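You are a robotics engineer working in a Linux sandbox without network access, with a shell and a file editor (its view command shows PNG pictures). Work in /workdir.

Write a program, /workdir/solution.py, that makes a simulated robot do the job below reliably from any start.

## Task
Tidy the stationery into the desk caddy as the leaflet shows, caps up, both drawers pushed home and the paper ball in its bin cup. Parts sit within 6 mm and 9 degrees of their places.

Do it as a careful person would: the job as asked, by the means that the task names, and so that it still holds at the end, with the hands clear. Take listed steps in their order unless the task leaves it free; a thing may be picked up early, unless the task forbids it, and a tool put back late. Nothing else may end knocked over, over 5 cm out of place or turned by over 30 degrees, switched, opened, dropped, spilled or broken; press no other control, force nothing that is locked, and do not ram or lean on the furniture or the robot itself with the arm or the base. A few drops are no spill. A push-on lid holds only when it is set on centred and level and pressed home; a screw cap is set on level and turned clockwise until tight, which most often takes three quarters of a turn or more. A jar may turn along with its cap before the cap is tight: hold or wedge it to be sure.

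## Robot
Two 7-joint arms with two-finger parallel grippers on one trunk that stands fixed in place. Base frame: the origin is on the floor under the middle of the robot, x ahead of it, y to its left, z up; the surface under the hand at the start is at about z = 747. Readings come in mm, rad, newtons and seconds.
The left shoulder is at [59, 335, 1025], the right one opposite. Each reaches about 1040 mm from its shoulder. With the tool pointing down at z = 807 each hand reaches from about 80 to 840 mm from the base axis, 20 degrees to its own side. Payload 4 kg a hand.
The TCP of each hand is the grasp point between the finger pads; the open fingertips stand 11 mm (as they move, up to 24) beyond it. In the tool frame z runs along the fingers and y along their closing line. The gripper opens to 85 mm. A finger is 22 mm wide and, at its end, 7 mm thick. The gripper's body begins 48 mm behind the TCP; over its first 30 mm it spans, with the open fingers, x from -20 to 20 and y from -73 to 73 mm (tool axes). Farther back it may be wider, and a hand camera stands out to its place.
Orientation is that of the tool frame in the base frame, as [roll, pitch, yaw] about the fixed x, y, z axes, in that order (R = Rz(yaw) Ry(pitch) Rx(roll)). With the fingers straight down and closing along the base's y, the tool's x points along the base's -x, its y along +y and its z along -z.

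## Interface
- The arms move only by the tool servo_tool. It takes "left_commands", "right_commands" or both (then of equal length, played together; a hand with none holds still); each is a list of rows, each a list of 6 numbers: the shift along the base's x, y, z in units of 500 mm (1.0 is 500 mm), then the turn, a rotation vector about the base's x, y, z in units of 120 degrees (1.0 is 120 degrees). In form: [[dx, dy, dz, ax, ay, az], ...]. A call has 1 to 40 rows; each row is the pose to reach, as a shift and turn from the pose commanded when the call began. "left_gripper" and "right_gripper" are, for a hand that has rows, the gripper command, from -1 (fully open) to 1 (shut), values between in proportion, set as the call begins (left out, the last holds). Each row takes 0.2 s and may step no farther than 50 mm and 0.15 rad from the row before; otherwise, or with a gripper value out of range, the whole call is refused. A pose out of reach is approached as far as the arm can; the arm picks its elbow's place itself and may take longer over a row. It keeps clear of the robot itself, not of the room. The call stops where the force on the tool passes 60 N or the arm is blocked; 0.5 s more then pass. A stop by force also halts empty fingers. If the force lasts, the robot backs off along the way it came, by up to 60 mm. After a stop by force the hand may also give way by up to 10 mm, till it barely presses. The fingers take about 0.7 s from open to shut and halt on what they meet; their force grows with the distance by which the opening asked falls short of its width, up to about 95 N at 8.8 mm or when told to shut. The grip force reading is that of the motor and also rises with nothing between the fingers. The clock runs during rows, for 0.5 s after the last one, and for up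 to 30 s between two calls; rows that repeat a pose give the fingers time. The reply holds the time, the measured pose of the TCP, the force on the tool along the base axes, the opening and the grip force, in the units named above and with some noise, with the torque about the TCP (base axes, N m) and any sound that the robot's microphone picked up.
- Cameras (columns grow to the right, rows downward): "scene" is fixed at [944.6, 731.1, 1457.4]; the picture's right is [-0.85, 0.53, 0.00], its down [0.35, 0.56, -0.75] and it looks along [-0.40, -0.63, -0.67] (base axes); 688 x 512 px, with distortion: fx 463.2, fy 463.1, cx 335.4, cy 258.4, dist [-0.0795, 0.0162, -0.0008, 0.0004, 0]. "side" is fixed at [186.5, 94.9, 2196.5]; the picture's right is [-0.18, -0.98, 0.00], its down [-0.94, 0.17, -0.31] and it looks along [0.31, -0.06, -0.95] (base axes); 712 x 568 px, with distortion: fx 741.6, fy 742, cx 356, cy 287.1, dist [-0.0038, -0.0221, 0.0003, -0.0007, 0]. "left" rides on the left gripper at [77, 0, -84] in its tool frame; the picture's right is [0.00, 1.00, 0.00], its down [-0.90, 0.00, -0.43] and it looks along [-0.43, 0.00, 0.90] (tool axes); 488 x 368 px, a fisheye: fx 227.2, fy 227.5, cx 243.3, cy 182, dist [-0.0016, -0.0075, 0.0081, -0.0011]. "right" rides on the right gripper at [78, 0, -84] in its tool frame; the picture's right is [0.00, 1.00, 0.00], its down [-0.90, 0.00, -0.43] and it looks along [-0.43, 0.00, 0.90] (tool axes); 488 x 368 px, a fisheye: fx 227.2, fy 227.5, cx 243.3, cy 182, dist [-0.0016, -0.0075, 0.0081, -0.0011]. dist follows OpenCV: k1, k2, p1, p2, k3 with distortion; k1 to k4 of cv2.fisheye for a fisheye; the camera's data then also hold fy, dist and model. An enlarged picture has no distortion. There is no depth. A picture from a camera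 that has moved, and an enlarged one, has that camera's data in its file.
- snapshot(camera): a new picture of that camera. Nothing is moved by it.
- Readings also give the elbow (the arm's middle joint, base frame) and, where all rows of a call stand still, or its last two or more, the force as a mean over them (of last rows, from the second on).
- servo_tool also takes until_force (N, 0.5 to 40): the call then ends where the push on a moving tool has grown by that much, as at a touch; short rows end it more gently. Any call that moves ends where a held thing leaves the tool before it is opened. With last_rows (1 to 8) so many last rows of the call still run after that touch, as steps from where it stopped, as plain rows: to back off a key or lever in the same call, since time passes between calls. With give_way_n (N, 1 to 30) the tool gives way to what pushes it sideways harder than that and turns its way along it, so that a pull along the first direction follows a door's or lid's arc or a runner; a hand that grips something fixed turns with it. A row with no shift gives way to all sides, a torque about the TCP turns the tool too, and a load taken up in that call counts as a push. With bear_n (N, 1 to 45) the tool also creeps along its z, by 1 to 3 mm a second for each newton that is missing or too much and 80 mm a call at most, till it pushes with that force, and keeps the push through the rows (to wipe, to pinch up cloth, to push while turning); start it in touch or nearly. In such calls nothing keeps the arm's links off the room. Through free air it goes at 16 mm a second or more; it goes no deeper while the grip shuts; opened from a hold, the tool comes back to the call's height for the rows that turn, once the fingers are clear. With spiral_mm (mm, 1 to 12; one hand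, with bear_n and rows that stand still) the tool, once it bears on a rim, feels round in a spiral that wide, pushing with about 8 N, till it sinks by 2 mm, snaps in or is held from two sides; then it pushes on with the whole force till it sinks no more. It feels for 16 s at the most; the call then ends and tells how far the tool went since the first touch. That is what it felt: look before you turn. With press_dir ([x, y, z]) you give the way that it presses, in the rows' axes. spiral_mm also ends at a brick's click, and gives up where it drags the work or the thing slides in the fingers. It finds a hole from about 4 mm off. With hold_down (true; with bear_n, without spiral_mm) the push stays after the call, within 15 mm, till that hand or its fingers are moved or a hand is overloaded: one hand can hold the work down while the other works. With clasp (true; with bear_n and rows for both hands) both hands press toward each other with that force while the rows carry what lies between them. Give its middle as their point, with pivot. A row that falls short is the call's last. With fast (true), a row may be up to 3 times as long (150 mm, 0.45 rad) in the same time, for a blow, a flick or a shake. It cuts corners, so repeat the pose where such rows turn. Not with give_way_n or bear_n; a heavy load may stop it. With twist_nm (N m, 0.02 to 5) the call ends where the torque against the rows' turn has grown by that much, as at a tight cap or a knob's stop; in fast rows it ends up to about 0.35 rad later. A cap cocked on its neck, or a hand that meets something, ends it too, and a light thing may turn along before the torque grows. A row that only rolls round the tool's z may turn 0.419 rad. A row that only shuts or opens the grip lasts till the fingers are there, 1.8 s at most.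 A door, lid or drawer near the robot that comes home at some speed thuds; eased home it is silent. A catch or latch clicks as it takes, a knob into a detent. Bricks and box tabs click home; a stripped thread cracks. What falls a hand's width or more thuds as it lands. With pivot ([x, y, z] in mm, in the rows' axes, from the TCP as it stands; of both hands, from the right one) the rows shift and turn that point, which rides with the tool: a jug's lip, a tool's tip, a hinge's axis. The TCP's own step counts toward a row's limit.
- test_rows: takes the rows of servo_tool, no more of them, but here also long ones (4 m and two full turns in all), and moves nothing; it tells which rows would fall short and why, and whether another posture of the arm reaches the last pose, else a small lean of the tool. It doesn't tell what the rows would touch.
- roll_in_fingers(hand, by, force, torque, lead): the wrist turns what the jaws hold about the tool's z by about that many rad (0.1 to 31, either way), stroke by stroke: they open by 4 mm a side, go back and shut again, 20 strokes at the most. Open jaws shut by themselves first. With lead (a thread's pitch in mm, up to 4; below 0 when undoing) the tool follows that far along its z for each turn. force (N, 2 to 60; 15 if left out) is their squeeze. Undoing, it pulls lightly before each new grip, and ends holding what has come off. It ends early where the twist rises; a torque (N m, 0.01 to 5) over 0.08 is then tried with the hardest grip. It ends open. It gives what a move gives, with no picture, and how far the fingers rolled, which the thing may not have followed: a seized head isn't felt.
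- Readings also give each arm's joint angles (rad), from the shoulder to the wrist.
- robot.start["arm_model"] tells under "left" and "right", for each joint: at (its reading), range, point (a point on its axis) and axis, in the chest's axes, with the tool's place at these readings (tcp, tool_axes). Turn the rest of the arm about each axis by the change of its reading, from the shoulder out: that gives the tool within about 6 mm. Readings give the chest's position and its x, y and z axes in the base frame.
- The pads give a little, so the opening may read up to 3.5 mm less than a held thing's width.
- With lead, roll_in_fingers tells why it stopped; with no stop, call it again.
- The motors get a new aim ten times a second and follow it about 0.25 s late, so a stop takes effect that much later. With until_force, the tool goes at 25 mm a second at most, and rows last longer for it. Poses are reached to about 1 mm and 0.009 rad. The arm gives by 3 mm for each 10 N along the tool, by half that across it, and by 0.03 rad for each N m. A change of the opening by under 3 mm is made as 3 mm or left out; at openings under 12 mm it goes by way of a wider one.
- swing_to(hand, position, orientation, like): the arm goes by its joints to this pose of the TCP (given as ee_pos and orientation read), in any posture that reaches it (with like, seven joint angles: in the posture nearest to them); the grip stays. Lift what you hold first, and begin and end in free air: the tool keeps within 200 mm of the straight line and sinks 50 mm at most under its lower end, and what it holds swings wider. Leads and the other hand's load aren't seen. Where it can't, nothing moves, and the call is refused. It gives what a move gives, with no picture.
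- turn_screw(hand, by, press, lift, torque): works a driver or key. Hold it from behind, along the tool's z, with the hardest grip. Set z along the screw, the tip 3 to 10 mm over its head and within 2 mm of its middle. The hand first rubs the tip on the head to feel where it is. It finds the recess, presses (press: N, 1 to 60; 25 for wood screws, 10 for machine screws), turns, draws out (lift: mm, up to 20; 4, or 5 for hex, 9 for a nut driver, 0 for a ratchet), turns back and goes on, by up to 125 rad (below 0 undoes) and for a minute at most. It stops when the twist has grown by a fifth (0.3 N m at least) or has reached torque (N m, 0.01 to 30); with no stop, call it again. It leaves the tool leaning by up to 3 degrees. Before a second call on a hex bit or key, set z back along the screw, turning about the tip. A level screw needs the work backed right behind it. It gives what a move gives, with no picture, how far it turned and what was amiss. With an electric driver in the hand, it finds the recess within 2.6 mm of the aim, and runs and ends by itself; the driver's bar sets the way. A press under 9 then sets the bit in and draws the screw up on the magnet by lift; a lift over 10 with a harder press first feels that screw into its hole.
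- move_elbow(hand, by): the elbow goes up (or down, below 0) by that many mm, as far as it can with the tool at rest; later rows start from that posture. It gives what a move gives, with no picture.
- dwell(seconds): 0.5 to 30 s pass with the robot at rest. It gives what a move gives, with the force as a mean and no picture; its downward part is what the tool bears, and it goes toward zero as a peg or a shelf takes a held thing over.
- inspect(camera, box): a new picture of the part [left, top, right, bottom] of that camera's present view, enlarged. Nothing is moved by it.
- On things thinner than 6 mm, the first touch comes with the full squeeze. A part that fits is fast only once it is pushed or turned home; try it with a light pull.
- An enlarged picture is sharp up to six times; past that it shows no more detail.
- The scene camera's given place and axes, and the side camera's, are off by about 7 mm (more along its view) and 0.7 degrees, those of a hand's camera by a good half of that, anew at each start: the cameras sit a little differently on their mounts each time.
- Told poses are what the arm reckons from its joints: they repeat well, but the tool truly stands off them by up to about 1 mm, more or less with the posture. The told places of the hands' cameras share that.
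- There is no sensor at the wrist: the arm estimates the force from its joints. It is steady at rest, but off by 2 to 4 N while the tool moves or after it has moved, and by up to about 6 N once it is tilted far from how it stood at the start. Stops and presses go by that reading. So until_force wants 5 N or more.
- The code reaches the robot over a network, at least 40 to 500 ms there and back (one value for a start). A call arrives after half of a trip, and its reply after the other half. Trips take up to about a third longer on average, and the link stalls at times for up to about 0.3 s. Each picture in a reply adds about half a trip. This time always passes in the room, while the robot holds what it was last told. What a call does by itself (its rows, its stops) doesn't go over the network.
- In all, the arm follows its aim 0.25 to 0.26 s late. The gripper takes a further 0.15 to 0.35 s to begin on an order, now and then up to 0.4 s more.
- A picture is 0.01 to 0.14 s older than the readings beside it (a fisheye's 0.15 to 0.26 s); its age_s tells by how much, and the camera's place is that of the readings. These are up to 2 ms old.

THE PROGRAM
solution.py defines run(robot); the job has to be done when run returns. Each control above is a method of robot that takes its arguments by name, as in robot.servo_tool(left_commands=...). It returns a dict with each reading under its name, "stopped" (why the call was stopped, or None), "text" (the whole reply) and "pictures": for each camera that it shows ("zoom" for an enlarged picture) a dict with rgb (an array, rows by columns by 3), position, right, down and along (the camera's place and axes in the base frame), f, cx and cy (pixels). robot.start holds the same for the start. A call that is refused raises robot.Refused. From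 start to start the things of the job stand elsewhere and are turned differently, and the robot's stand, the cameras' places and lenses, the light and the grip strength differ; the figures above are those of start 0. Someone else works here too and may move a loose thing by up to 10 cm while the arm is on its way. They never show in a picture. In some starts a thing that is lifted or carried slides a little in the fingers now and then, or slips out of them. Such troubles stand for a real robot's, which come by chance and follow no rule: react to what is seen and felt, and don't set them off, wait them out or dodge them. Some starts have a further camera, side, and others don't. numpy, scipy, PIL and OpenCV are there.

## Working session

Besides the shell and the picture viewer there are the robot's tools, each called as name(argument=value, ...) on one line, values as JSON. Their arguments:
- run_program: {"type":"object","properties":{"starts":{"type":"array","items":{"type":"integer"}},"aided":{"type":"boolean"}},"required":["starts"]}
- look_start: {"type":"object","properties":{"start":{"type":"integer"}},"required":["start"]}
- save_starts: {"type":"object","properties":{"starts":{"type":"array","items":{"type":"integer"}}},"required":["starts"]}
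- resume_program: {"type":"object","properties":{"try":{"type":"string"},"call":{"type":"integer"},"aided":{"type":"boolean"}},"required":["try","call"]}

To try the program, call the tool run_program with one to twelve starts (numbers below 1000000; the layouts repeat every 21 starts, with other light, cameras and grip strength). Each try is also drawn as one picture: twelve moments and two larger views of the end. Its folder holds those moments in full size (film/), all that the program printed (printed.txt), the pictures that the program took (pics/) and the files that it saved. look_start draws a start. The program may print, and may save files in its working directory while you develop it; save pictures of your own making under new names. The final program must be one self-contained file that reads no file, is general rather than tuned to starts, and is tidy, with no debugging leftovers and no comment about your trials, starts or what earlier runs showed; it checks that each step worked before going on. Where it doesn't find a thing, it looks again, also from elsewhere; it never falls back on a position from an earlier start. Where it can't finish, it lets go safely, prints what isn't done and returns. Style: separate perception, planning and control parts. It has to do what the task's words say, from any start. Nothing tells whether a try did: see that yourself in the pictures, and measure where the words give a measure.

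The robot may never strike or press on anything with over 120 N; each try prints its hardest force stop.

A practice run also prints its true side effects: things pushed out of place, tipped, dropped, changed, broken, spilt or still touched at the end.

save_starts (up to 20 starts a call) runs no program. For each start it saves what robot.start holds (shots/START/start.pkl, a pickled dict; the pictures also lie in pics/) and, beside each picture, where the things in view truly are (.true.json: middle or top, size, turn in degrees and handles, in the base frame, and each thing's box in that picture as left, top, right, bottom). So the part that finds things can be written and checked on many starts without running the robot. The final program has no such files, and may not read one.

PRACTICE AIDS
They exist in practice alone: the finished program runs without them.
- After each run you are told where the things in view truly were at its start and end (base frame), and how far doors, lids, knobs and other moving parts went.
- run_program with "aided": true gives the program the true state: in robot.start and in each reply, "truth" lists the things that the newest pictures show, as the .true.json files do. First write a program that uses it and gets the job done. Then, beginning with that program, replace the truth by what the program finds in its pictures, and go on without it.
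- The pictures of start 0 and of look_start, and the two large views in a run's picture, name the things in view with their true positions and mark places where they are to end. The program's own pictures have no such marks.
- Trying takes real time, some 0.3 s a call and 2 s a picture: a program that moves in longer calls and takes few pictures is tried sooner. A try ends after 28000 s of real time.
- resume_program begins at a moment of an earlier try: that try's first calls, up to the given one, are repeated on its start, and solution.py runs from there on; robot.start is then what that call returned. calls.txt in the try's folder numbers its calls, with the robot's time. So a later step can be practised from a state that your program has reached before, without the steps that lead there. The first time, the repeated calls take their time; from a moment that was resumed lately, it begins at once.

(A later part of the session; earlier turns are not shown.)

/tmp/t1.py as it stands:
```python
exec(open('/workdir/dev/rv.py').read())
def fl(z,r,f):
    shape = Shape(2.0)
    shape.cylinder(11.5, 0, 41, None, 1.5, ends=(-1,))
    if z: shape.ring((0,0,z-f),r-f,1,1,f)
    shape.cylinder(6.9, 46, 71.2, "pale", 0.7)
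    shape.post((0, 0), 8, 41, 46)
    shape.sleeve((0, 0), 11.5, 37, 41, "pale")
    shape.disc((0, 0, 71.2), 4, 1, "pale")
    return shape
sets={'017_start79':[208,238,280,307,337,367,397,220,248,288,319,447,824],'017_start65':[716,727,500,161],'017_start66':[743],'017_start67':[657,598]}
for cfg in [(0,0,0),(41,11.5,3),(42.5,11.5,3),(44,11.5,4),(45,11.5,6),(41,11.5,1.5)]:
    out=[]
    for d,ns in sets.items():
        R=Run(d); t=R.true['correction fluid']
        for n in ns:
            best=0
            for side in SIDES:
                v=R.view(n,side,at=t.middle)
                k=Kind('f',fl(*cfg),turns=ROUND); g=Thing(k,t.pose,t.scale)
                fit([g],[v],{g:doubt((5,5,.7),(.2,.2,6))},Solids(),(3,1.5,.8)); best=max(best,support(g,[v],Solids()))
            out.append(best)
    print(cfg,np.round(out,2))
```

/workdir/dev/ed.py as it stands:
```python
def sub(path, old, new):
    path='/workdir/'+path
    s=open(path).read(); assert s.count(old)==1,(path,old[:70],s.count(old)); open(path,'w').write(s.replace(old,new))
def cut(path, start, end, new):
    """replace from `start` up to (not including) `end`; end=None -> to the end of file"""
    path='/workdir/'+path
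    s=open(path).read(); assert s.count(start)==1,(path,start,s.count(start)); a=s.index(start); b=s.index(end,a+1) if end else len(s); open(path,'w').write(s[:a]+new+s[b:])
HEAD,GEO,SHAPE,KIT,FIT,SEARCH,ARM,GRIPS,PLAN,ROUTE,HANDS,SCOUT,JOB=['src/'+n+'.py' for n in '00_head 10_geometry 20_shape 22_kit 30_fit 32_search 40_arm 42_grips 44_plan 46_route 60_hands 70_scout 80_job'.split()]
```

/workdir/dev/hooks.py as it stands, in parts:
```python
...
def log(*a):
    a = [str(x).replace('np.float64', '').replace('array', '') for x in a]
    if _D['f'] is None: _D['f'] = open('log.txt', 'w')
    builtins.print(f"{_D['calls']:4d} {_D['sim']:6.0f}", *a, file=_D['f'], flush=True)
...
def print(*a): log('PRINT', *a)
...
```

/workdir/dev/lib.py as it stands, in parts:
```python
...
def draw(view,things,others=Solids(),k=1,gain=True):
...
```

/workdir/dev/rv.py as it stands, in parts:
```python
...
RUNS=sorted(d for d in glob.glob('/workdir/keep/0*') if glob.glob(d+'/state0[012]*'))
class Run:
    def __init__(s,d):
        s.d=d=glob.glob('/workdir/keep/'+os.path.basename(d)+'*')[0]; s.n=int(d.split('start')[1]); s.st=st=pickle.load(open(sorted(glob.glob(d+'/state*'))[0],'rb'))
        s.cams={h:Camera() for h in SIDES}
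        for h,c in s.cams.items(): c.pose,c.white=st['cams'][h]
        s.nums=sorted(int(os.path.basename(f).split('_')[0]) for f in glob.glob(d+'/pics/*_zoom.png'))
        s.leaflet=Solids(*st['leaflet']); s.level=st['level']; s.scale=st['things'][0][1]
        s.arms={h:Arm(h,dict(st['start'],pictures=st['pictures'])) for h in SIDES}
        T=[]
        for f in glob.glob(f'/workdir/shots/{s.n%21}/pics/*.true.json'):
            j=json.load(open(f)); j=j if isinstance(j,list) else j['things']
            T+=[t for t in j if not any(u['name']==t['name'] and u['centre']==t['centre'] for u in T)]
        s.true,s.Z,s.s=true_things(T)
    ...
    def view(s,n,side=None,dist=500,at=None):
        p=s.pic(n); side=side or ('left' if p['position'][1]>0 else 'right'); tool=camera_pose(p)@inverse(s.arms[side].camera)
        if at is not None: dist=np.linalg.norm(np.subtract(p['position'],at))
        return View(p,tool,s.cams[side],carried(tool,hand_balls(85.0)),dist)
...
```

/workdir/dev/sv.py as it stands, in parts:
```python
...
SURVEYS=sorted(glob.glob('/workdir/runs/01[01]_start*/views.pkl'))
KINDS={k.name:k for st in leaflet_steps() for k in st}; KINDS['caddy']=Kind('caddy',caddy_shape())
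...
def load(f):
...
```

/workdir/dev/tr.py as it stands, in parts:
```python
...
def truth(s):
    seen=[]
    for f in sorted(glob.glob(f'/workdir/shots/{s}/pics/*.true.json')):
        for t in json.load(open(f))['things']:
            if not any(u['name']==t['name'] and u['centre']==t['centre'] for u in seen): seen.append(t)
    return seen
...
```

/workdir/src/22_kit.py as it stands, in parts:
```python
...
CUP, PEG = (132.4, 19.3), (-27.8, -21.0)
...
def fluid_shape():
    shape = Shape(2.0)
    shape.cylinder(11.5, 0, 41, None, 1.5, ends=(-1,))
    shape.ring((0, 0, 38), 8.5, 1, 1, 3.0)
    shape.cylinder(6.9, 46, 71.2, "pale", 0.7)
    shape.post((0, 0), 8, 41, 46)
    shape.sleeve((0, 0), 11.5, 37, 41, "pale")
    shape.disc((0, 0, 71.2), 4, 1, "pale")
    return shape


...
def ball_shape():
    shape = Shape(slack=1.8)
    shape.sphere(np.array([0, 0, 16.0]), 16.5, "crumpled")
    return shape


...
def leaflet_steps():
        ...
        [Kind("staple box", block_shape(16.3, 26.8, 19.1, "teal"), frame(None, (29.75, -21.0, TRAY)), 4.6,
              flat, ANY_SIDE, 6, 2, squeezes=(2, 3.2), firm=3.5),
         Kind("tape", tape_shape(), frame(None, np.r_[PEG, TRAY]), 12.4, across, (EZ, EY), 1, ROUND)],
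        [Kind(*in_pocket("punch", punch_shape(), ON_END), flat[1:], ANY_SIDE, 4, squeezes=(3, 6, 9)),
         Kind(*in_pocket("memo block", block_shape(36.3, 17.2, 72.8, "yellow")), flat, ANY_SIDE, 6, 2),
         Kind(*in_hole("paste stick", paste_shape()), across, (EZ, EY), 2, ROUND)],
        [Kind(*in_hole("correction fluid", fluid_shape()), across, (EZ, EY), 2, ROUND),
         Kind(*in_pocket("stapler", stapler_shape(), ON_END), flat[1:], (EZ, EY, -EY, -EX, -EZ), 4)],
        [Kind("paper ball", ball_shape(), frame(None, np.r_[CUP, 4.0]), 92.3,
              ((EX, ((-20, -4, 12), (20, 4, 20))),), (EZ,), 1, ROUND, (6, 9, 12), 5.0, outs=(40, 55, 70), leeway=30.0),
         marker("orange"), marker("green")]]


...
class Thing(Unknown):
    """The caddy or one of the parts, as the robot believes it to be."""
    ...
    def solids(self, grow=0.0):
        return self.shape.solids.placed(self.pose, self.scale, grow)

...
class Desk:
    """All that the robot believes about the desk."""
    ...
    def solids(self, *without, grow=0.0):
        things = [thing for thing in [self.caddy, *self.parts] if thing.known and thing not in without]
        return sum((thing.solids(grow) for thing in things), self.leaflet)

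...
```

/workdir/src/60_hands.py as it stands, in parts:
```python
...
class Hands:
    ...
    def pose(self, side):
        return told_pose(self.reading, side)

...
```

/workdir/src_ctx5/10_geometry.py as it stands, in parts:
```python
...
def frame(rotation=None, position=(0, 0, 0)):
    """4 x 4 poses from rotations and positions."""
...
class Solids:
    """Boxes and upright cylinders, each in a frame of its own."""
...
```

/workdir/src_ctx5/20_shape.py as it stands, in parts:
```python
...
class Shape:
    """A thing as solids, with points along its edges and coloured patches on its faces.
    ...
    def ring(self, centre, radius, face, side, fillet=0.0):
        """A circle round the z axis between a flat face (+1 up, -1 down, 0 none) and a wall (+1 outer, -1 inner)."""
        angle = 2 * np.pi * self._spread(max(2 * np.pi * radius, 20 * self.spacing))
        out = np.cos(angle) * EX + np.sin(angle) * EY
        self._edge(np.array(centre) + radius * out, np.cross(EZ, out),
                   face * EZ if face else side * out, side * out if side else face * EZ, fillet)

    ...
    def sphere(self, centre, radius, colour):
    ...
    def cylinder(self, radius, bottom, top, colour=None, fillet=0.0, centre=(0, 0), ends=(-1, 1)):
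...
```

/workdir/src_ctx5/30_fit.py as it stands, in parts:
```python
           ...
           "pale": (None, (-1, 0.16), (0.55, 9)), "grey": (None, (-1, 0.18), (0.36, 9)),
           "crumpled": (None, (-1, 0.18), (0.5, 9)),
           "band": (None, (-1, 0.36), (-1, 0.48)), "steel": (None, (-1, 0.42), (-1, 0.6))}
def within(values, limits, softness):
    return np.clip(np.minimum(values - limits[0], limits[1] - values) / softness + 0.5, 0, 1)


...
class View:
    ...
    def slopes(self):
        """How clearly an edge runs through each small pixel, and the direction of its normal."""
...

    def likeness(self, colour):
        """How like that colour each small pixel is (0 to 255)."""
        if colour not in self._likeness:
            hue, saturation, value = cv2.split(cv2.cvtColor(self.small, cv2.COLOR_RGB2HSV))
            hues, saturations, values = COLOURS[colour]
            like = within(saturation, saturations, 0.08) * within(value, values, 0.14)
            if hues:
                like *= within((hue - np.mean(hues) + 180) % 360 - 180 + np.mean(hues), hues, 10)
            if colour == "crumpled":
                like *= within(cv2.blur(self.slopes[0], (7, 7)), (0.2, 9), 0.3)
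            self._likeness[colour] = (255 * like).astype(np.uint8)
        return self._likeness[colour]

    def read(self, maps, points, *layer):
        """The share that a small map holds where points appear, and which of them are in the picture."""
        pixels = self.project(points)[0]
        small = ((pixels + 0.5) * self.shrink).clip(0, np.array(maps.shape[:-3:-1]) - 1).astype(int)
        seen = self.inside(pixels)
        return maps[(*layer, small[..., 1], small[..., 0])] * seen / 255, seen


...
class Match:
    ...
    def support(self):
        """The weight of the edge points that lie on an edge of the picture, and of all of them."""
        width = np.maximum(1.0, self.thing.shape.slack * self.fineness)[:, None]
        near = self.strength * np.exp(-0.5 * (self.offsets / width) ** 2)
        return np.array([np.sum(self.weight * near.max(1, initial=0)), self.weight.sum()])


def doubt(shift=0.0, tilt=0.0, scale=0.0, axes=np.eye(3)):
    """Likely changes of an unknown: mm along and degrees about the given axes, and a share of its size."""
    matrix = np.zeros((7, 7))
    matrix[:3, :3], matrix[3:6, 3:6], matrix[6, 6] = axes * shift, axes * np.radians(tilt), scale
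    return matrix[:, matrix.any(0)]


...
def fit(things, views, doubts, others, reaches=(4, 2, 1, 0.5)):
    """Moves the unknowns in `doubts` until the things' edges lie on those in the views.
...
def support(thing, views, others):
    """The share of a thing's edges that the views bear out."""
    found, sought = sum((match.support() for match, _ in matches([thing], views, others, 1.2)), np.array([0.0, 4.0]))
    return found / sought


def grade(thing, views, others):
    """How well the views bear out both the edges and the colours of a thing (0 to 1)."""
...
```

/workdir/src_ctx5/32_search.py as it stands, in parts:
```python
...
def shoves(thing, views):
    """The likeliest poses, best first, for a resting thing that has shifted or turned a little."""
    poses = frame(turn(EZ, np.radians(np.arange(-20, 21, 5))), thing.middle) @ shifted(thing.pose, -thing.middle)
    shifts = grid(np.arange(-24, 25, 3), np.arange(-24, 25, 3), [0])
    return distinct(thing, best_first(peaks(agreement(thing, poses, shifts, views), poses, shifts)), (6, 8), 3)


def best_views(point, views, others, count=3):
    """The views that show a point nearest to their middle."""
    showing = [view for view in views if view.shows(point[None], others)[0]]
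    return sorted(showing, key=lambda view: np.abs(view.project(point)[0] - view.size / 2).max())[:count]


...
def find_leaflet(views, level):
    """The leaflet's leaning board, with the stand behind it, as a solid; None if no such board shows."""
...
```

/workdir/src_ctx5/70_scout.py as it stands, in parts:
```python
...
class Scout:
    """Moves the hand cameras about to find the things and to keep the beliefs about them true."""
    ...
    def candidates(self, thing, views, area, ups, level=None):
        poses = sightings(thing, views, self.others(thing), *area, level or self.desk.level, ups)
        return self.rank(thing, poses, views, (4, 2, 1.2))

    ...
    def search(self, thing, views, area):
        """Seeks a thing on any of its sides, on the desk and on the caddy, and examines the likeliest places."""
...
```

```bash
cd /workdir && ls keep/017_start79/pics | head -40 | tr '\n' ' '; ls keep/017_start79/pics | wc -l; grep -n "inspect" keep/017_start79/calls.txt | sed -n '1,3p;40,50p'
```

```text
000_left.json 000_left.png 000_right.json 000_right.png 000_scene.json 000_scene.png 000_side.json 000_side.png 008_zoom.json 008_zoom.png 011_zoom.json 011_zoom.png 015_zoom.json 015_zoom.png 019_zoom.json 019_zoom.png 024_zoom.json 024_zoom.png 028_zoom.json 028_zoom.png 036_zoom.json 036_zoom.png 039_zoom.json 039_zoom.png 043_zoom.json 043_zoom.png 047_zoom.json 047_zoom.png 052_zoom.json 052_zoom.png 056_zoom.json 056_zoom.png 063_zoom.json 063_zoom.png 070_zoom.json 070_zoom.png 075_zoom.json 075_zoom.png 083_zoom.json 083_zoom.png 744
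6:6 13.9 s inspect
9:9 17.7 s inspect
12:12 21.1 s inspect
146:146 282.5 s inspect
150:150 290.8 s inspect
154:154 298.4 s inspect
155:155 299.2 s inspect
158:158 303.0 s inspect
162:162 309.1 s inspect
165:165 313.0 s inspect
168:168 317.1 s inspect
173:173 326.5 s inspect
178:178 334.6 s inspect
184:184 345.0 s inspect
```

```bash
cd /workdir && sed -i 's/v=R.view(n,side,at=t.middle)/v=R.view(min(k for k in R.nums if k>=n+2),side,at=t.middle)/' /tmp/t1.py && OMP_NUM_THREADS=1 python3 /tmp/t1.py
```

```text
(0, 0, 0) [0.05 0.45 0.   0.55 0.75 0.48 0.47 0.   0.   0.69 0.   0.   0.   0.   0.   0.   0.   0.   0.   0.  ]
(41, 11.5, 3) [0.05 0.46 0.   0.55 0.72 0.48 0.46 0.   0.   0.66 0.   0.   0.   0.   0.   0.   0.   0.   0.   0.  ]
(42.5, 11.5, 3) [0.05 0.52 0.   0.55 0.75 0.48 0.46 0.   0.   0.68 0.   0.   0.   0.   0.   0.   0.   0.   0.   0.  ]
(44, 11.5, 4) [0.04 0.53 0.   0.55 0.74 0.49 0.46 0.   0.   0.68 0.   0.   0.   0.   0.   0.   0.   0.   0.   0.  ]
(45, 11.5, 6) [0.04 0.47 0.   0.55 0.74 0.49 0.46 0.   0.   0.67 0.   0.   0.   0.   0.   0.   0.   0.   0.   0.  ]
(41, 11.5, 1.5) [0.05 0.54 0.   0.55 0.74 0.48 0.46 0.   0.   0.66 0.   0.   0.   0.   0.   0.   0.   0.   0.   0.  ]
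```

```bash
cd /workdir && cat >> dev/rv.py <<'EOF'
    def num(s,call):
        """picture number of the inspect at (about) that call of log.txt"""
        ins=[int(l.split()[0]) for l in open(s.d+'/calls.txt') if 'inspect' in l]
        sim=[float(l.split()[1]) for l in open(s.d+'/calls.txt') if 'inspect' in l]
        t=[float(l.split()[1]) for l in open(s.d+'/log.txt') if l[:4].strip()==str(call)][0]
        k=min(range(len(ins)),key=lambda i:abs(sim[i]-t-0.5)+0.3*abs(ins[i]-call)); return s.nums[k]
EOF
sed -i 's/min(k for k in R.nums if k>=n+2)/R.num(n)/' /tmp/t1.py; sed -n '143,147p' keep/017_start79/calls.txt; OMP_NUM_THREADS=1 python3 /tmp/t1.py
```

```text
143 281.6 s inspect
144 281.9 s inspect
145 282.2 s inspect
146 282.5 s inspect
147 286.2 s swing_toTraceback (most recent call last):
  File "/tmp/t1.py", line 19, in <module>
    v=R.view(R.num(n),side,at=t.middle)
             ~~~~~^^^
  File "<string>", line 29, in num
IndexError: list index out of range
```

```bash
cd /workdir && for d in keep/017_*; do echo $d $(grep -c inspect $d/calls.txt) $(ls $d/pics/*zoom.png | wc -l) $(ls $d/pics/*zoom.png | sed 's/.*pics.//;s/_.*//' | sort -n | tail -1) $(wc -l < $d/calls.txt); done; ls keep/017_start79/pics/*zoom.png | sed 's/.*pics.//;s/_.*//' | sort -n | head -70 | tr '\n' ' '; echo; grep inspect keep/017_start79/calls.txt | head -70 | cut -d' ' -f1 | tr '\n' ' '; cat keep/017_start79/pics/008_zoom.json; head -16 keep/017_start79/calls.txt
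```

```text
keep/017_start63 272 272 1047 990
keep/017_start65 278 278 1108 1049
keep/017_start66 364 364 1356 1294
keep/017_start67 280 280 1036 981
keep/017_start69 258 258 1025 967
keep/017_start79 368 368 1353 1290
008 011 015 019 024 028 036 039 043 047 052 056 063 070 075 083 094 101 105 113 123 128 129 134 141 146 147 151 157 158 162 168 169 170 171 172 173 174 175 176 181 185 186 189 194 197 200 206 211 218 223 230 233 244 247 251 252 254 255 256 257 261 265 266 271 276 277 281 282 283 
6 9 12 15 19 22 28 31 34 37 41 44 49 55 59 65 74 80 83 90 98 102 103 108 114 118 119 123 128 129 133 138 139 140 141 142 143 144 145 146 150 154 155 158 162 165 168 173 178 184 189 195 198 208 211 215 216 217 218 219 220 224 228 229 233 238 239 243 244 245 {"position": [479.9, 88.8, 1229.9], "right": [-0.0045, -1.0, -0.0053], "down": [-0.9833, 0.0035, 0.1824], "along": [-0.1823, 0.006, -0.9833], "f": 403.6, "cx": 241.7, "cy": 427.0, "age_s": 0.204}1 3.1 s swing_to
2 6.3 s swing_to
3 9.4 s swing_to
4 12.6 s swing_to
5 13.8 s dwell
6 13.9 s inspect
7 16.4 s swing_to
8 17.6 s dwell
9 17.7 s inspect
10 19.8 s swing_to
11 21.0 s dwell
12 21.1 s inspect
13 23.4 s swing_to
14 24.5 s dwell
15 24.7 s inspect
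16 27.8 s swing_to
```

```bash
cd /workdir && sed -n '26,31p' dev/rv.py | cut -c1-100; grep -c "^ 208" keep/017_start79/log.txt; grep -n "^ 208" keep/017_start79/log.txt | cut -c1-100; ls -d keep/017_start79*; sed -n '205,212p' keep/017_start79/calls.txt
```

```text
        """picture number of the inspect at (about) that call of log.txt"""
        ins=[int(l.split()[0]) for l in open(s.d+'/calls.txt') if 'inspect' in l]
        sim=[float(l.split()[1]) for l in open(s.d+'/calls.txt') if 'inspect' in l]
        t=[float(l.split()[1]) for l in open(s.d+'/log.txt') if l[:4].strip()==str(call)][0]
        k=min(range(len(ins)),key=lambda i:abs(sim[i]-t-0.5)+0.3*abs(ins[i]-call)); return s.nums[k]
3
156: 208    394 glance correction fluid 0.39 2.6 0.0 | err [-1.59 -0.26 -1.02] dyaw 92 tilt 0
157: 208    394 SETBACK grey drawer the correction fluid isn't where it was | err [ 0.69  0.37 -0.69
158: 208    394 PRINT Setback: the correction fluid isn't where it was
keep/017_start79
205 390.3 s swing_to
206 392.9 s swing_to
207 394.1 s dwell
208 394.3 s inspect
209 396.7 s swing_to
210 397.9 s dwell
211 398.1 s inspect
212 400.8 s swing_to
```

```bash
cd /workdir && sed -i 's/        for n in ns:/        for n in [n for n in ns if any(l[:4].strip()==str(n) for l in open(R.d+"\/log.txt"))]:/' /tmp/t1.py; OMP_NUM_THREADS=1 python3 /tmp/t1.py
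```

```text
(0, 0, 0) [0.45 0.47 0.   0.47 0.44 0.45 0.45 0.   0.   0.   0.75 0.76 0.   0.   0.   0.8  0.46 0.52 0.75]
(41, 11.5, 3) [0.46 0.47 0.   0.48 0.47 0.55 0.52 0.   0.   0.   0.71 0.72 0.   0.   0.   0.76 0.41 0.62 0.72]
(42.5, 11.5, 3) [0.52 0.51 0.   0.53 0.53 0.59 0.57 0.   0.   0.   0.73 0.74 0.   0.   0.   0.77 0.5  0.67 0.72]
(44, 11.5, 4) [0.53 0.51 0.   0.52 0.51 0.58 0.56 0.   0.   0.   0.74 0.75 0.   0.   0.   0.78 0.41 0.66 0.74]
(45, 11.5, 6) [0.47 0.44 0.   0.45 0.44 0.54 0.53 0.   0.   0.   0.75 0.74 0.   0.   0.   0.78 0.42 0.62 0.74]
(41, 11.5, 1.5) [0.54 0.54 0.   0.54 0.53 0.61 0.59 0.   0.   0.   0.72 0.74 0.   0.   0.   0.76 0.52 0.66 0.72]
```

```bash
cd /workdir && python3 - <<'EOF'
exec(open('/workdir/dev/ed.py').read())
sub(KIT,'''    shape.cylinder(11.5, 0, 41, None, 1.5, ends=(-1,))
    shape.ring((0, 0, 38), 8.5, 1, 1, 3.0)
''','''    shape.cylinder(11.5, 0, 41, None, 1.5)
''')
EOF
cat > /tmp/t2.py <<'EOF'
import json,glob,cv2,numpy as np
for s in sorted(int(d.split('/')[-1]) for d in glob.glob('/workdir/shots/*')):
    out=[]
    for f in sorted(glob.glob(f'/workdir/shots/{s}/pics/*.true.json')):
        j=json.load(open(f)); j=j if isinstance(j,list) else j['things']
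        im=cv2.imread(f.replace('.true.json','.png')).astype(float)
        for t in j:
            if t['name']=='paper ball':
                l,tp,r,b=t['box']; cx,cy=(l+r)/2,(tp+b)/2; R=min(r-l,b-tp)/2
                Y,X=np.mgrid[:im.shape[0],:im.shape[1]]; d=np.hypot(X-cx,Y-cy)
                bl=np.log((im[...,0]+1)/(im[...,1:].mean(-1)+1))
                out.append(f"{f.split('_')[-1][:2]} {np.median(bl[d<.45*R])-np.median(bl[(d>1.3*R)&(d<2.2*R)]):.3f}")
    print(s,' '.join(out),end=' | ')
EOF
python3 /tmp/t2.py
```

```text
0 le 0.068 ri 0.060 sc 0.093 si 0.065 | 1 le 0.058 ri 0.055 sc 0.050 si 0.069 | 2 le 0.059 ri 0.044 sc 0.054 si 0.081 | 3 le 0.063 ri 0.056 sc 0.082 si 0.035 | 4 le 0.086 ri 0.068 sc 0.078 si 0.139 | 5 le 0.060 ri 0.040 sc 0.114 si 0.035 | 6 le 0.058 ri 0.066 sc 0.054 si 0.128 | 7 le 0.052 ri 0.049 sc 0.089 si 0.046 | 8 le 0.069 ri 0.051 sc 0.051 si 0.090 | 9 le 0.059 ri 0.044 sc 0.032 si 0.119 | 10 le 0.084 ri 0.050 sc 0.037 si 0.041 | 11 le 0.049 ri 0.044 sc 0.051 si 0.090 | 12 le 0.073 ri 0.065 sc 0.055 si 0.092 | Traceback (most recent call last):
  File "/tmp/t2.py", line 9, in <module>
    l,tp,r,b=t['box']; cx,cy=(l+r)/2,(tp+b)/2; R=min(r-l,b-tp)/2
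             ~^^^^^^^
KeyError: 'box'
```

```bash
cd /workdir && sed -i "s/if t\['name'\]=='paper ball':/if t['name']=='paper ball' and 'box' in t:/" /tmp/t2.py; python3 /tmp/t2.py | sed 's/.* 12 le/12 le/; s/0\.//g'
```

```text
12 le 073 ri 065 sc 055 si 092 | 13 le 083 ri 049 sc 152 | 14 le 061 ri 056 sc 077 si 044 | 15 le 054 ri 032 sc 084 si 065 | 16 le 068 ri 049 sc 139 si 083 | 17 le 039 ri 043 sc 055 si 074 | 18 le 125 ri 052 sc 105 si 036 | 19 le 054 ri 045 sc 054 si 131 | 20 le 062 ri 047 sc 076 si 055 | 21 le 061 ri 045 sc 073 si 029 | 22 le 071 ri 056 sc 119 si 073 | 23 le 059 ri 039 sc 067 si 093 | 24 le 065 ri 047 sc 120 si 098 | 25 le 058 ri 028 sc 046 si 031 | 26 le 088 ri 048 sc 086 si 056 | 27 le 071 ri 077 sc 097 si 071 | 28 le 076 ri 042 sc 107 si 041 | 29 le 077 ri 043 sc 109 si 043 | 30 le 082 ri 036 sc 094 si 023 | 31 le 063 ri 056 sc 080 si 034 | 32 le 061 ri 048 sc 111 si 061 | 33 le 052 ri 067 sc 034 si 088 | 34 le 039 ri 037 sc 074 si 028 | 35 le 074 ri 055 sc 087 si 046 | 36 le 043 ri 033 sc 041 si 040 | 37 le 090 ri 045 sc 122 si 030 | 38 le 065 ri 044 sc 075 si 105 | 39 le 089 ri 045 sc 042 si 063 | 
```

```bash
cd /workdir && python3 - <<'EOF'
exec(open('/workdir/dev/ed.py').read())
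sub(FIT,'''            if colour == "crumpled":
                like *= within(cv2.blur(self.slopes[0], (7, 7)), (0.2, 9), 0.3)
''','''            if colour == "paper":
                like *= within(self.tint(), (0.022, 0.25), 0.024)
''')
sub(FIT,'"crumpled": (None, (-1, 0.18), (0.5, 9)),','"paper": (None, (-1, 0.2), (0.5, 9)),')
sub(FIT,'''    def likeness(self, colour):''','''    def tint(self):
        """How much bluer each small pixel is than its surroundings; white paper stands out so from the desk."""
        small = cv2.blur(self.small, (3, 3)) + 0.02
        blue = np.clip(128 + 400 * np.log(small[..., 2] / small[..., :2].mean(-1)), 0, 255).astype(np.uint8)
        return (cv2.medianBlur(blue, 7).astype(float) - cv2.medianBlur(blue, 71).clip(116, 140)) / 400

    def likeness(self, colour):''')
sub(KIT,'''    shape = Shape(slack=1.8)
    shape.sphere(np.array([0, 0, 16.0]), 16.5, "crumpled")''','''    shape = Shape(slack=2.4)
    shape.sphere(np.array([0, 0, 16.0]), 16.5, "paper")''')
EOF
cat dev/t_search.py; cat > dev/t_ball.py <<'EOF'
exec(open('/workdir/dev/rv.py').read())
def dev_note(*a): pass
def cases():
    for d in RUNS:
        R=Run(d); yield d[-8:],R.tiles(),R.true,R.leaflet,R.level,R.scale
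    for f in SURVEYS:
        V,th,Z,s,cams,tiles,L=load(f); yield f.split('/')[-2][-8:],tiles,th,find_leaflet(tiles,Z) or Solids(),Z,s
ims=[]
for name,tiles,th,leaf,Z,s in cases():
    desk=Desk(); desk.level=Z; desk.leaflet=leaf
    for t in [desk.caddy]+desk.parts:
        t.scale=s
        if t.kind.name in th and t.kind.name!='paper ball': t.pose=th[t.kind.name].pose; t.known=True
    ball=[p for p in desk.parts if p.kind.name=='paper ball'][0]
    sc=Scout(None,None,desk); t0=time.time()
    c=sc.candidates(ball,tiles,Scout.AREA,ball.kind.ups)
    print(name,[(round(g,2),round(np.linalg.norm(p[:2,3]-th['paper ball'].pose[:2,3]))) for g,p in c],round(time.time()-t0,1))
    v=best_views(th['paper ball'].middle,tiles,Solids())[0]
    ims.append(np.hstack([cv2.resize((v.small[:,:,::-1]*170).clip(0,255).astype(np.uint8),(200,200)),cv2.resize(cv2.cvtColor(v.likeness('paper'),cv2.COLOR_GRAY2BGR),(200,200))]))
while len(ims)%4: ims.append(0*ims[0])
cv2.imwrite('/workdir/my/a.png',np.vstack([np.hstack(ims[i:i+4]) for i in range(0,len(ims),4)]))
EOF
OMP_NUM_THREADS=1 python3 dev/t_ball.py | sed 's/np.float64//g'
```

```text
exec(open('/workdir/dev/sv.py').read())
def flat(t): return doubt([5,5,.7],[.2,.2,6])
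for f in SURVEYS[int(sys.argv[1]):int(sys.argv[2])]:
    V,th,Z,s,cams,tiles,L=load(f); t0=time.time()
    leaf=find_leaflet(tiles,750); lo,hi=(300,-720),(980,700)
    c=Thing(KINDS['caddy']); P=sightings(c,tiles,leaf,lo,hi,750,[EZ]); res=[]
    for p in P[:3]:
        g=Thing(c.kind,p); vs=[v for v in tiles if v.shows(g.middle[None],leaf)[0]]
        fit([g],vs,{g:doubt(10,[.5,.5,3],.03)}|{v.error:doubt(2,.3) for v in vs},leaf,reaches=(8,5,3,1.5)); res.append((grade(g,vs,leaf),g))
        for v in vs: v.error=Unknown()
    c=max(res,key=lambda r:r[0])[1]
    print(f[-12:-10],'caddy',[round(r[0],2) for r in res],np.round(gap(c.pose,th['caddy'].pose),1),round(c.scale/s,3),round(time.time()-t0,1))
    big=[t for n,t in th.items() if n in('caddy','punch','memo block','staple box','stapler')]
    fit(big,tiles,{m:doubt(3,.4) for m in cams.values()},leaf,reaches=(6,4,2,1.5))
    others=leaf+th['caddy'].solids(1); line=''
    for n in ['punch','stapler','memo block','staple box','paste stick','green marker','orange marker','black drawer','tape','grey drawer','correction fluid','paper ball']:
        t=Thing(KINDS[n],None,s); t0=time.time()
        P=sightings(t,tiles,others,lo,hi,Z,t.kind.ups[:1]); res=[]; t1=time.time()-t0
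        for p in P:
            g=Thing(t.kind,p,s); vs=best_views(g.middle,tiles,others,4)
            fit([g],vs,{g:flat(g)},others,reaches=(4,2,1.2)); d,a=likeness_gap(g,g.pose,th[n].pose); res.append((grade(g,vs,others),d,a,g))
        good=[r for r in res if r[1]<5 and r[2]<12]; bad=[r for r in res if r[1]>25]; fl=[r for r in res if r[1]<25 and r[2]>12]
        m=lambda x:f'{max(r[0] for r in x):.2f}'[1:] if x else '---'
        line+=f" {n[:5]} {m(good)}/{m(fl)}/{m(bad)} {t1:.0f}s"
        if res: others=others+max(res,key=lambda r:r[0])[3].solids(1)
    print('  ',line,flush=True)
_start63 [((0.69), 1)] 2.9
_start65 [((0.63), 2)] 2.6
_start66 [((0.44), 2), ((0.33), 473)] 2.7
_start67 [((0.45), 3)] 2.5
_start69 [((0.67), 1), ((0.03), 197)] 2.7
_start79 [((0.56), 2)] 2.6
_start42 [((0.62), 10)] 2.7
_start44 [((0.42), 12)] 2.5
_start45 [((0.55), 3), ((0.34), 474)] 2.7
_start46 [((0.63), 6), ((0.45), 167), ((0.43), 292), ((0.39), 287)] 2.5
_start47 [((0.73), 5)] 2.6
_start55 [((0.64), 2), ((0.31), 436)] 2.7
_start56 [((0.5), 6)] 2.6
_start57 [((0.69), 3)] 2.6
_start58 [((0.61), 4)] 2.5
_start59 [((0.54), 7)] 2.6
_start60 [((0.77), 2), ((0.41), 484)] 2.6
_start61 [((0.62), 0)] 2.6
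_start62 [((0.56), 4)] 2.5
```

View /workdir/my/a.png

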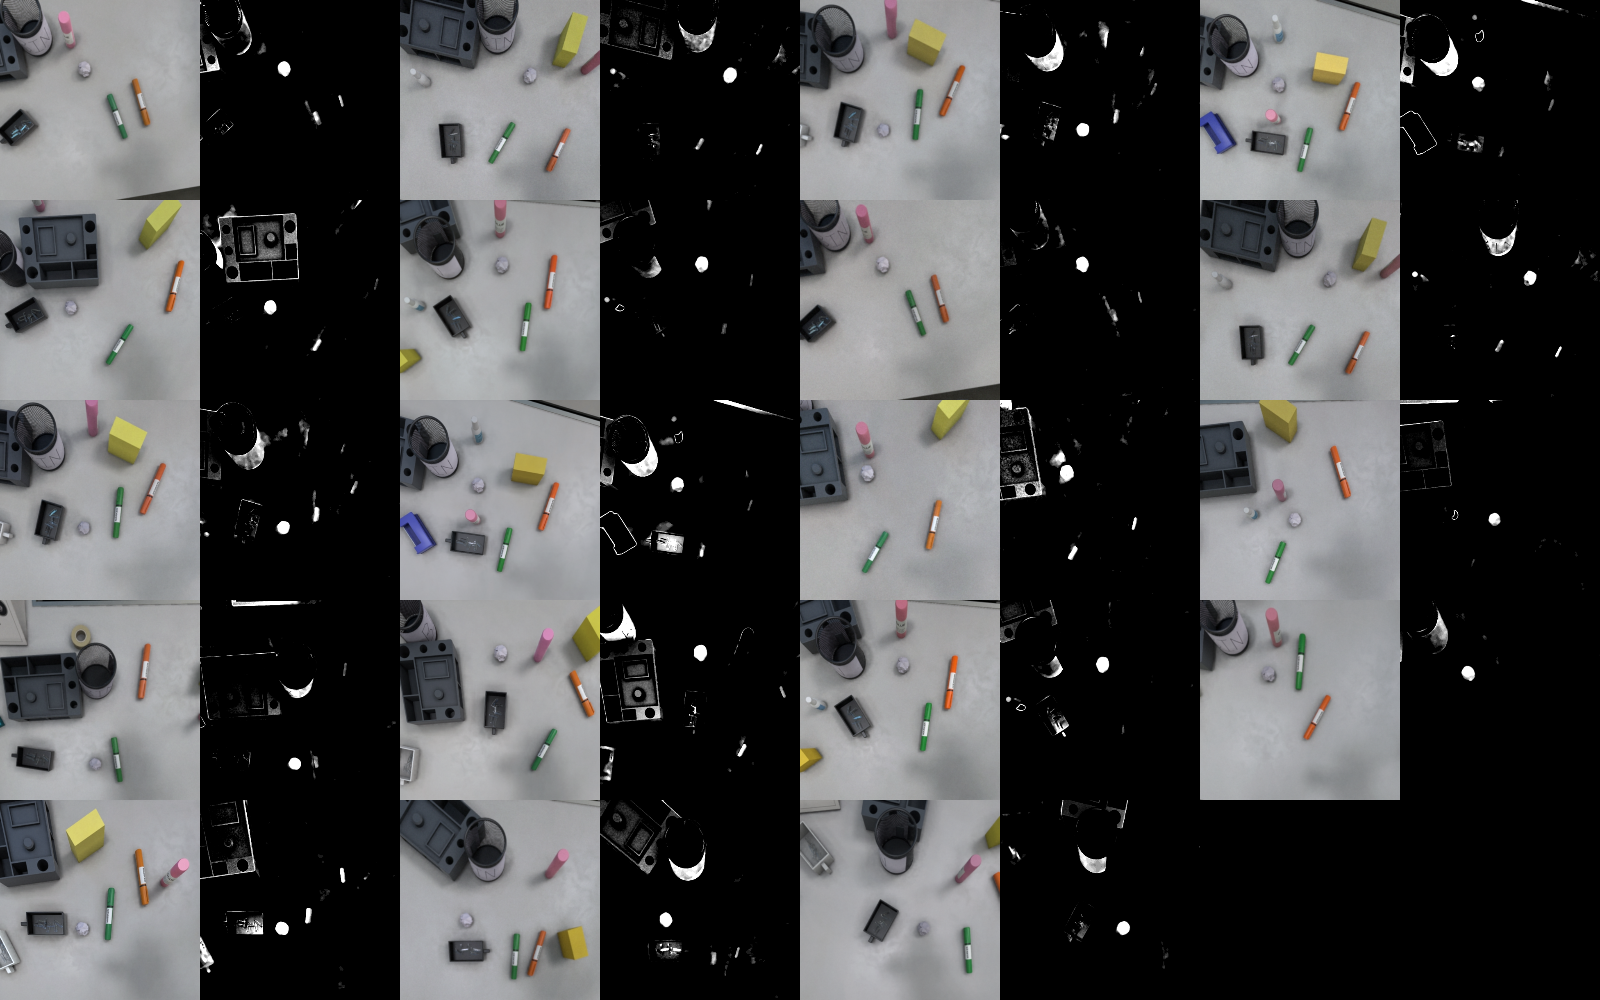

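```bash
cd /workdir && cat > /tmp/t3.py <<'EOF'
exec(open('/workdir/dev/rv.py').read())
ims=[]
for d in RUNS:
    R=Run(d); L=[l for l in open(d+'/log.txt') if 'examine paper ball' in l or 'glance paper ball' in l or 'review paper' in l]
    out=[]
    for l in L[:14]:
        n=R.num(int(l.split()[0])); i=R.nums.index(n); ns=R.nums[i-1:i+1] if 'examine' in l else [n]
        if 'review' in l: continue
        res=[]
        incup=R.true['caddy'].pose@frame(None,np.r_[CUP,4.0]*R.s)
        for k,pose in enumerate((R.true['paper ball'].pose,incup)):
            g=Thing(KINDS['paper ball'],pose,R.s); others=R.true['caddy'].solids(.5)
            vs=[R.view(m,'right',at=g.middle) for m in ns]
            if k:
                best=None
                for p in shoves(g,vs):
                    h=Thing(g.kind,p,R.s); fit([h],vs,{h:doubt((5,5,.7),(.2,.2,6))},others); 
                    if best is None or support(h,vs,others)>support(best,vs,others): best=h
                g=best or g
            fit([g],vs,{g:doubt((5,5,.7),(.2,.2,6))},others)
            res.append((support(g,vs,others),grade(g,vs,others),k,g,vs))
        b=max(res,key=lambda r:r[0]); old=re.search(r'[\[ (](0\.\d+)',l).group(1)
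        out.append(f"{l.split()[2][0]}{'c' if b[2] else ''} {old}>{b[0]:.2f}/{b[1]:.2f}")
        if b[2] and b[0]>.3: ims+=[cv2.resize(draw(v,[b[3]],others),(240,240)) for v in b[4]][:2]+[cv2.resize(cv2.cvtColor(b[4][0].likeness('paper'),cv2.COLOR_GRAY2BGR),(240,240))]
    print(d[-2:],' | '.join(out))
while len(ims)%6: ims.append(0*ims[0])
cv2.imwrite('/workdir/my/a.png',np.vstack([np.hstack(ims[i:i+6]) for i in range(0,len(ims),6)]))
EOF
OMP_NUM_THREADS=1 python3 /tmp/t3.py
```

```text
63 e 0.64>0.73/0.58 | g 0.77>0.78/0.48 | g 0.65>0.00/0.00 | g 0.68>0.00/0.00 | g 0.69>0.00/0.00 | g 0.71>0.00/0.00 | g 0.73>0.00/0.00 | e 0.73>0.78/0.65 | g 0.74>0.75/0.71 | ec 0.62>0.63/0.45
65 e 0.57>0.65/0.51 | g 0.68>0.00/0.00 | g 0.74>0.00/0.00 | e 0.67>0.71/0.61 | gc 0.63>0.65/0.57 | gc 0.59>0.65/0.57 | g 0.6>0.63/0.59 | g 0.52>0.81/0.48 | e 0.61>0.50/0.38 | g 0.61>0.65/0.64 | ec 0.46>0.51/0.33
66 e 0.28>0.00/0.00 | e 0.27>0.00/0.00 | e 0.25>0.00/0.00 | e 0.24>0.00/0.00 | ec 0.14>0.14/0.08 | ec 0.19>0.44/0.36 | ec 0.16>0.13/0.04 | e 0.35>0.00/0.00 | e 0.43>0.00/0.00 | e 0.45>0.00/0.00 | e 0.61>0.00/0.00 | e 0.67>0.00/0.00 | e 0.64>0.00/0.00 | e 0.65>0.00/0.00
67 e 0.54>0.66/0.45 | g 0.58>0.64/0.52 | e 0.65>0.68/0.47 | g 0.74>0.00/0.00 | g 0.67>0.75/0.52 | g 0.6>0.62/0.52 | g 0.66>0.69/0.62 | e 0.65>0.72/0.64 | g 0.64>0.63/0.57 | ec 0.62>0.64/0.58
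69 e 0.62>0.68/0.55 | g 0.64>0.00/0.00 | e 0.7>0.59/0.45 | gc 0.7>0.66/0.64 | gc 0.69>0.62/0.62 | g 0.82>0.00/0.00 | g 0.71>0.40/0.28 | e 0.74>0.76/0.59 | g 0.61>0.61/0.59 | ec 0.65>0.67/0.61
79 e 0.54>0.51/0.41 | g 0.6>0.00/0.00 | g 0.72>0.73/0.31 | e 0.68>0.73/0.65 | g 0.74>0.69/0.59 | g 0.61>0.66/0.58 | e 0.75>0.79/0.45 | g 0.67>0.68/0.60 | e 0.67>0.00/0.00
```

```bash
cd /workdir && sed -i 's/if b\[2\] and b\[0\]>.3: ims+=.*/if "examine" in l and b[0]>.3: ims+=[x for v in b[4] for x in (cv2.resize(draw(v,[b[3]],others),(180,180)),cv2.resize(cv2.cvtColor(v.likeness("paper"),cv2.COLOR_GRAY2BGR),(180,180)))]/; s/%6/%8/; s/i:i+6/i:i+8/; s/len(ims),6/len(ims),8/' /tmp/t3.py && OMP_NUM_THREADS=1 python3 /tmp/t3.py >/dev/null && echo ok
```

```text
ok
```

View /workdir/my/a.png

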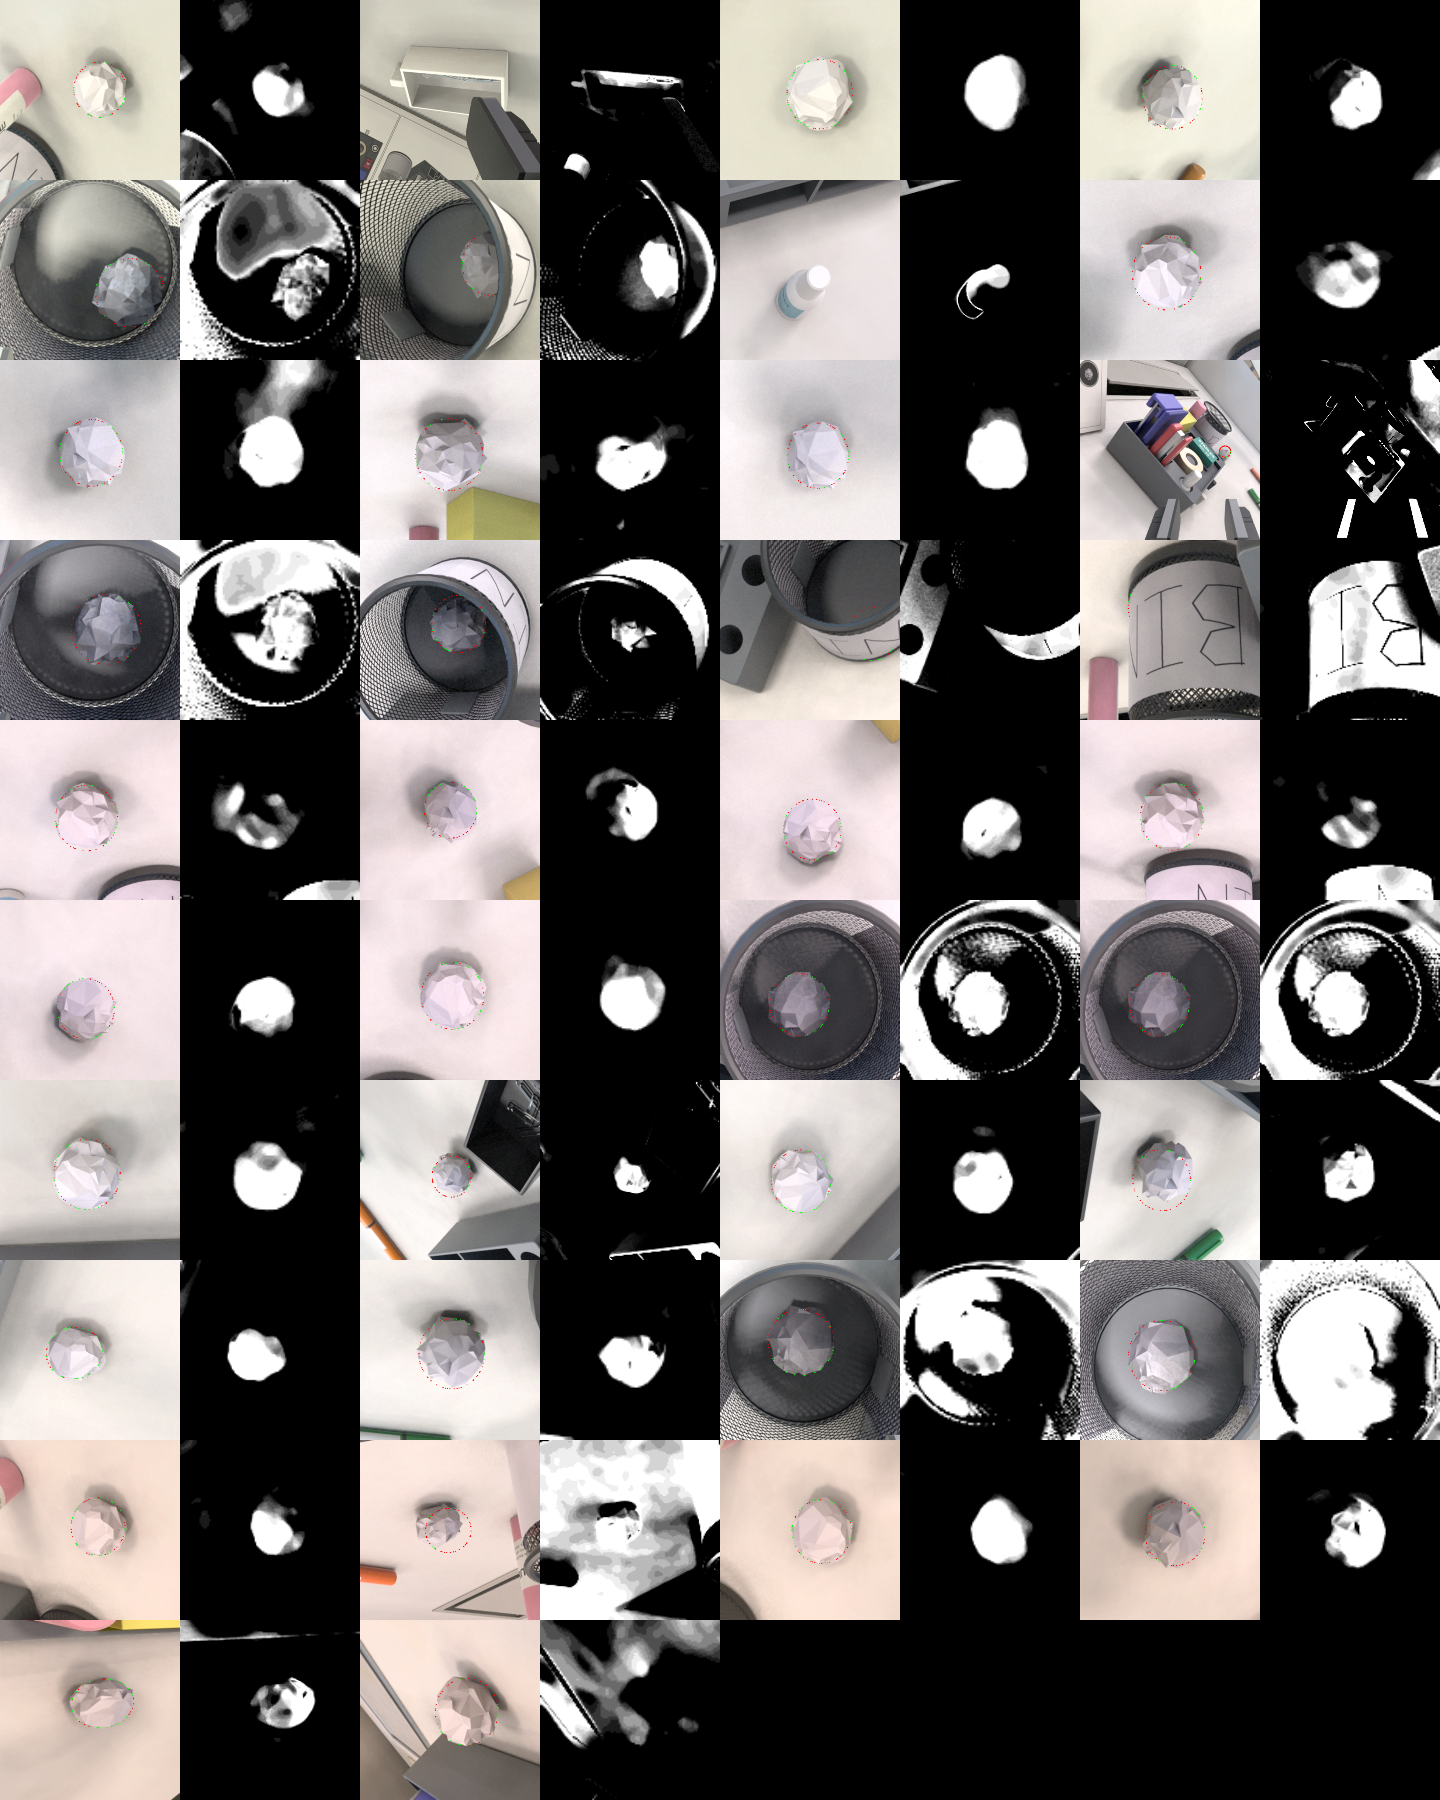

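```bash
cd /workdir && python3 - <<'EOF'
exec(open('/workdir/dev/ed.py').read())
sub(FIT,'''                like *= within(self.tint(), (0.022, 0.25), 0.024)
''','''                creased = within(cv2.blur(self.slopes[0], (7, 7)), (0.2, 9), 0.3)
                like *= np.minimum(0.8 * within(self.tint(), (0.022, 0.25), 0.024) + 0.45 * creased, 1)
''')
sub(FIT,'''        return (cv2.medianBlur(blue, 7).astype(float) - cv2.medianBlur(blue, 71).clip(116, 140)) / 400
''','''        return (cv2.dilate(cv2.medianBlur(blue, 9), np.ones((5, 5))) - cv2.medianBlur(blue, 71).astype(float)) / 400
''')
sub(FIT,'"paper": (None, (-1, 0.2), (0.5, 9)),','"paper": (None, (-1, 0.2), (0.45, 9)),')
EOF
OMP_NUM_THREADS=1 python3 /tmp/t3.py | sed 's/ | g[^|]*//g' &  OMP_NUM_THREADS=1 python3 dev/t_ball.py | sed 's/np.float64//g'; wait
```

```text
63 e 0.64>0.73/0.69| g 0.65>0.00/0.00| g 0.69>0.00/0.00| g 0.73>0.00/0.00 | e 0.73>0.78/0.74| ec 0.62>0.61/0.37
65 e 0.57>0.65/0.63| g 0.74>0.00/0.00 | e 0.67>0.71/0.65| gc 0.59>0.65/0.42| g 0.52>0.81/0.64 | e 0.61>0.50/0.45| ec 0.46>0.50/0.27
66 e 0.28>0.00/0.00 | e 0.27>0.00/0.00 | e 0.25>0.00/0.00 | e 0.24>0.00/0.00 | ec 0.14>0.53/0.37 | ec 0.19>0.41/0.23 | ec 0.16>0.26/0.09 | e 0.35>0.00/0.00 | e 0.43>0.00/0.00 | e 0.45>0.00/0.00 | e 0.61>0.00/0.00 | e 0.67>0.00/0.00 | e 0.64>0.00/0.00 | e 0.65>0.00/0.00
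67 e 0.54>0.66/0.57| e 0.65>0.68/0.61| g 0.67>0.75/0.55| g 0.66>0.69/0.66 | e 0.65>0.72/0.70| ec 0.62>0.65/0.45
69 e 0.62>0.68/0.62| e 0.7>0.59/0.53| gc 0.69>0.63/0.63| g 0.71>0.40/0.36 | e 0.74>0.76/0.68| ec 0.65>0.67/0.43
79 e 0.54>0.51/0.43| g 0.72>0.73/0.37 | e 0.68>0.73/0.70| g 0.61>0.66/0.57 | e 0.75>0.79/0.59| e 0.67>0.00/0.00
_start63 [((0.75), 1)] 3.8
_start65 [((0.66), 2)] 3.5
_start66 [((0.48), 2), ((0.43), 239)] 3.5
_start67 [((0.54), 3), ((0.32), 296)] 3.3
_start69 [((0.69), 1), ((0.32), 242)] 3.2
_start79 [((0.64), 2), ((0.37), 454)] 3.2
_start42 [((0.67), 10), ((0.5), 503), ((0.4), 12)] 3.2
_start44 [((0.52), 12), ((0.26), 441)] 3.2
_start45 [((0.56), 3), ((0.48), 238)] 3.1
_start46 [((0.71), 6), ((0.46), 292)] 3.1
_start47 [((0.75), 5), ((0.5), 346)] 3.1
_start55 [((0.75), 2)] 3.1
_start56 [((0.56), 6), ((0.38), 579)] 3.2
_start57 [((0.74), 3)] 3.0
_start58 [((0.65), 4)] 3.0
_start59 [((0.61), 7), ((0.39), 450)] 3.0
_start60 [((0.79), 2)] 2.9
_start61 [((0.65), 0), ((0.39), 385)] 3.0
_start62 [((0.61), 4)] 2.9
```

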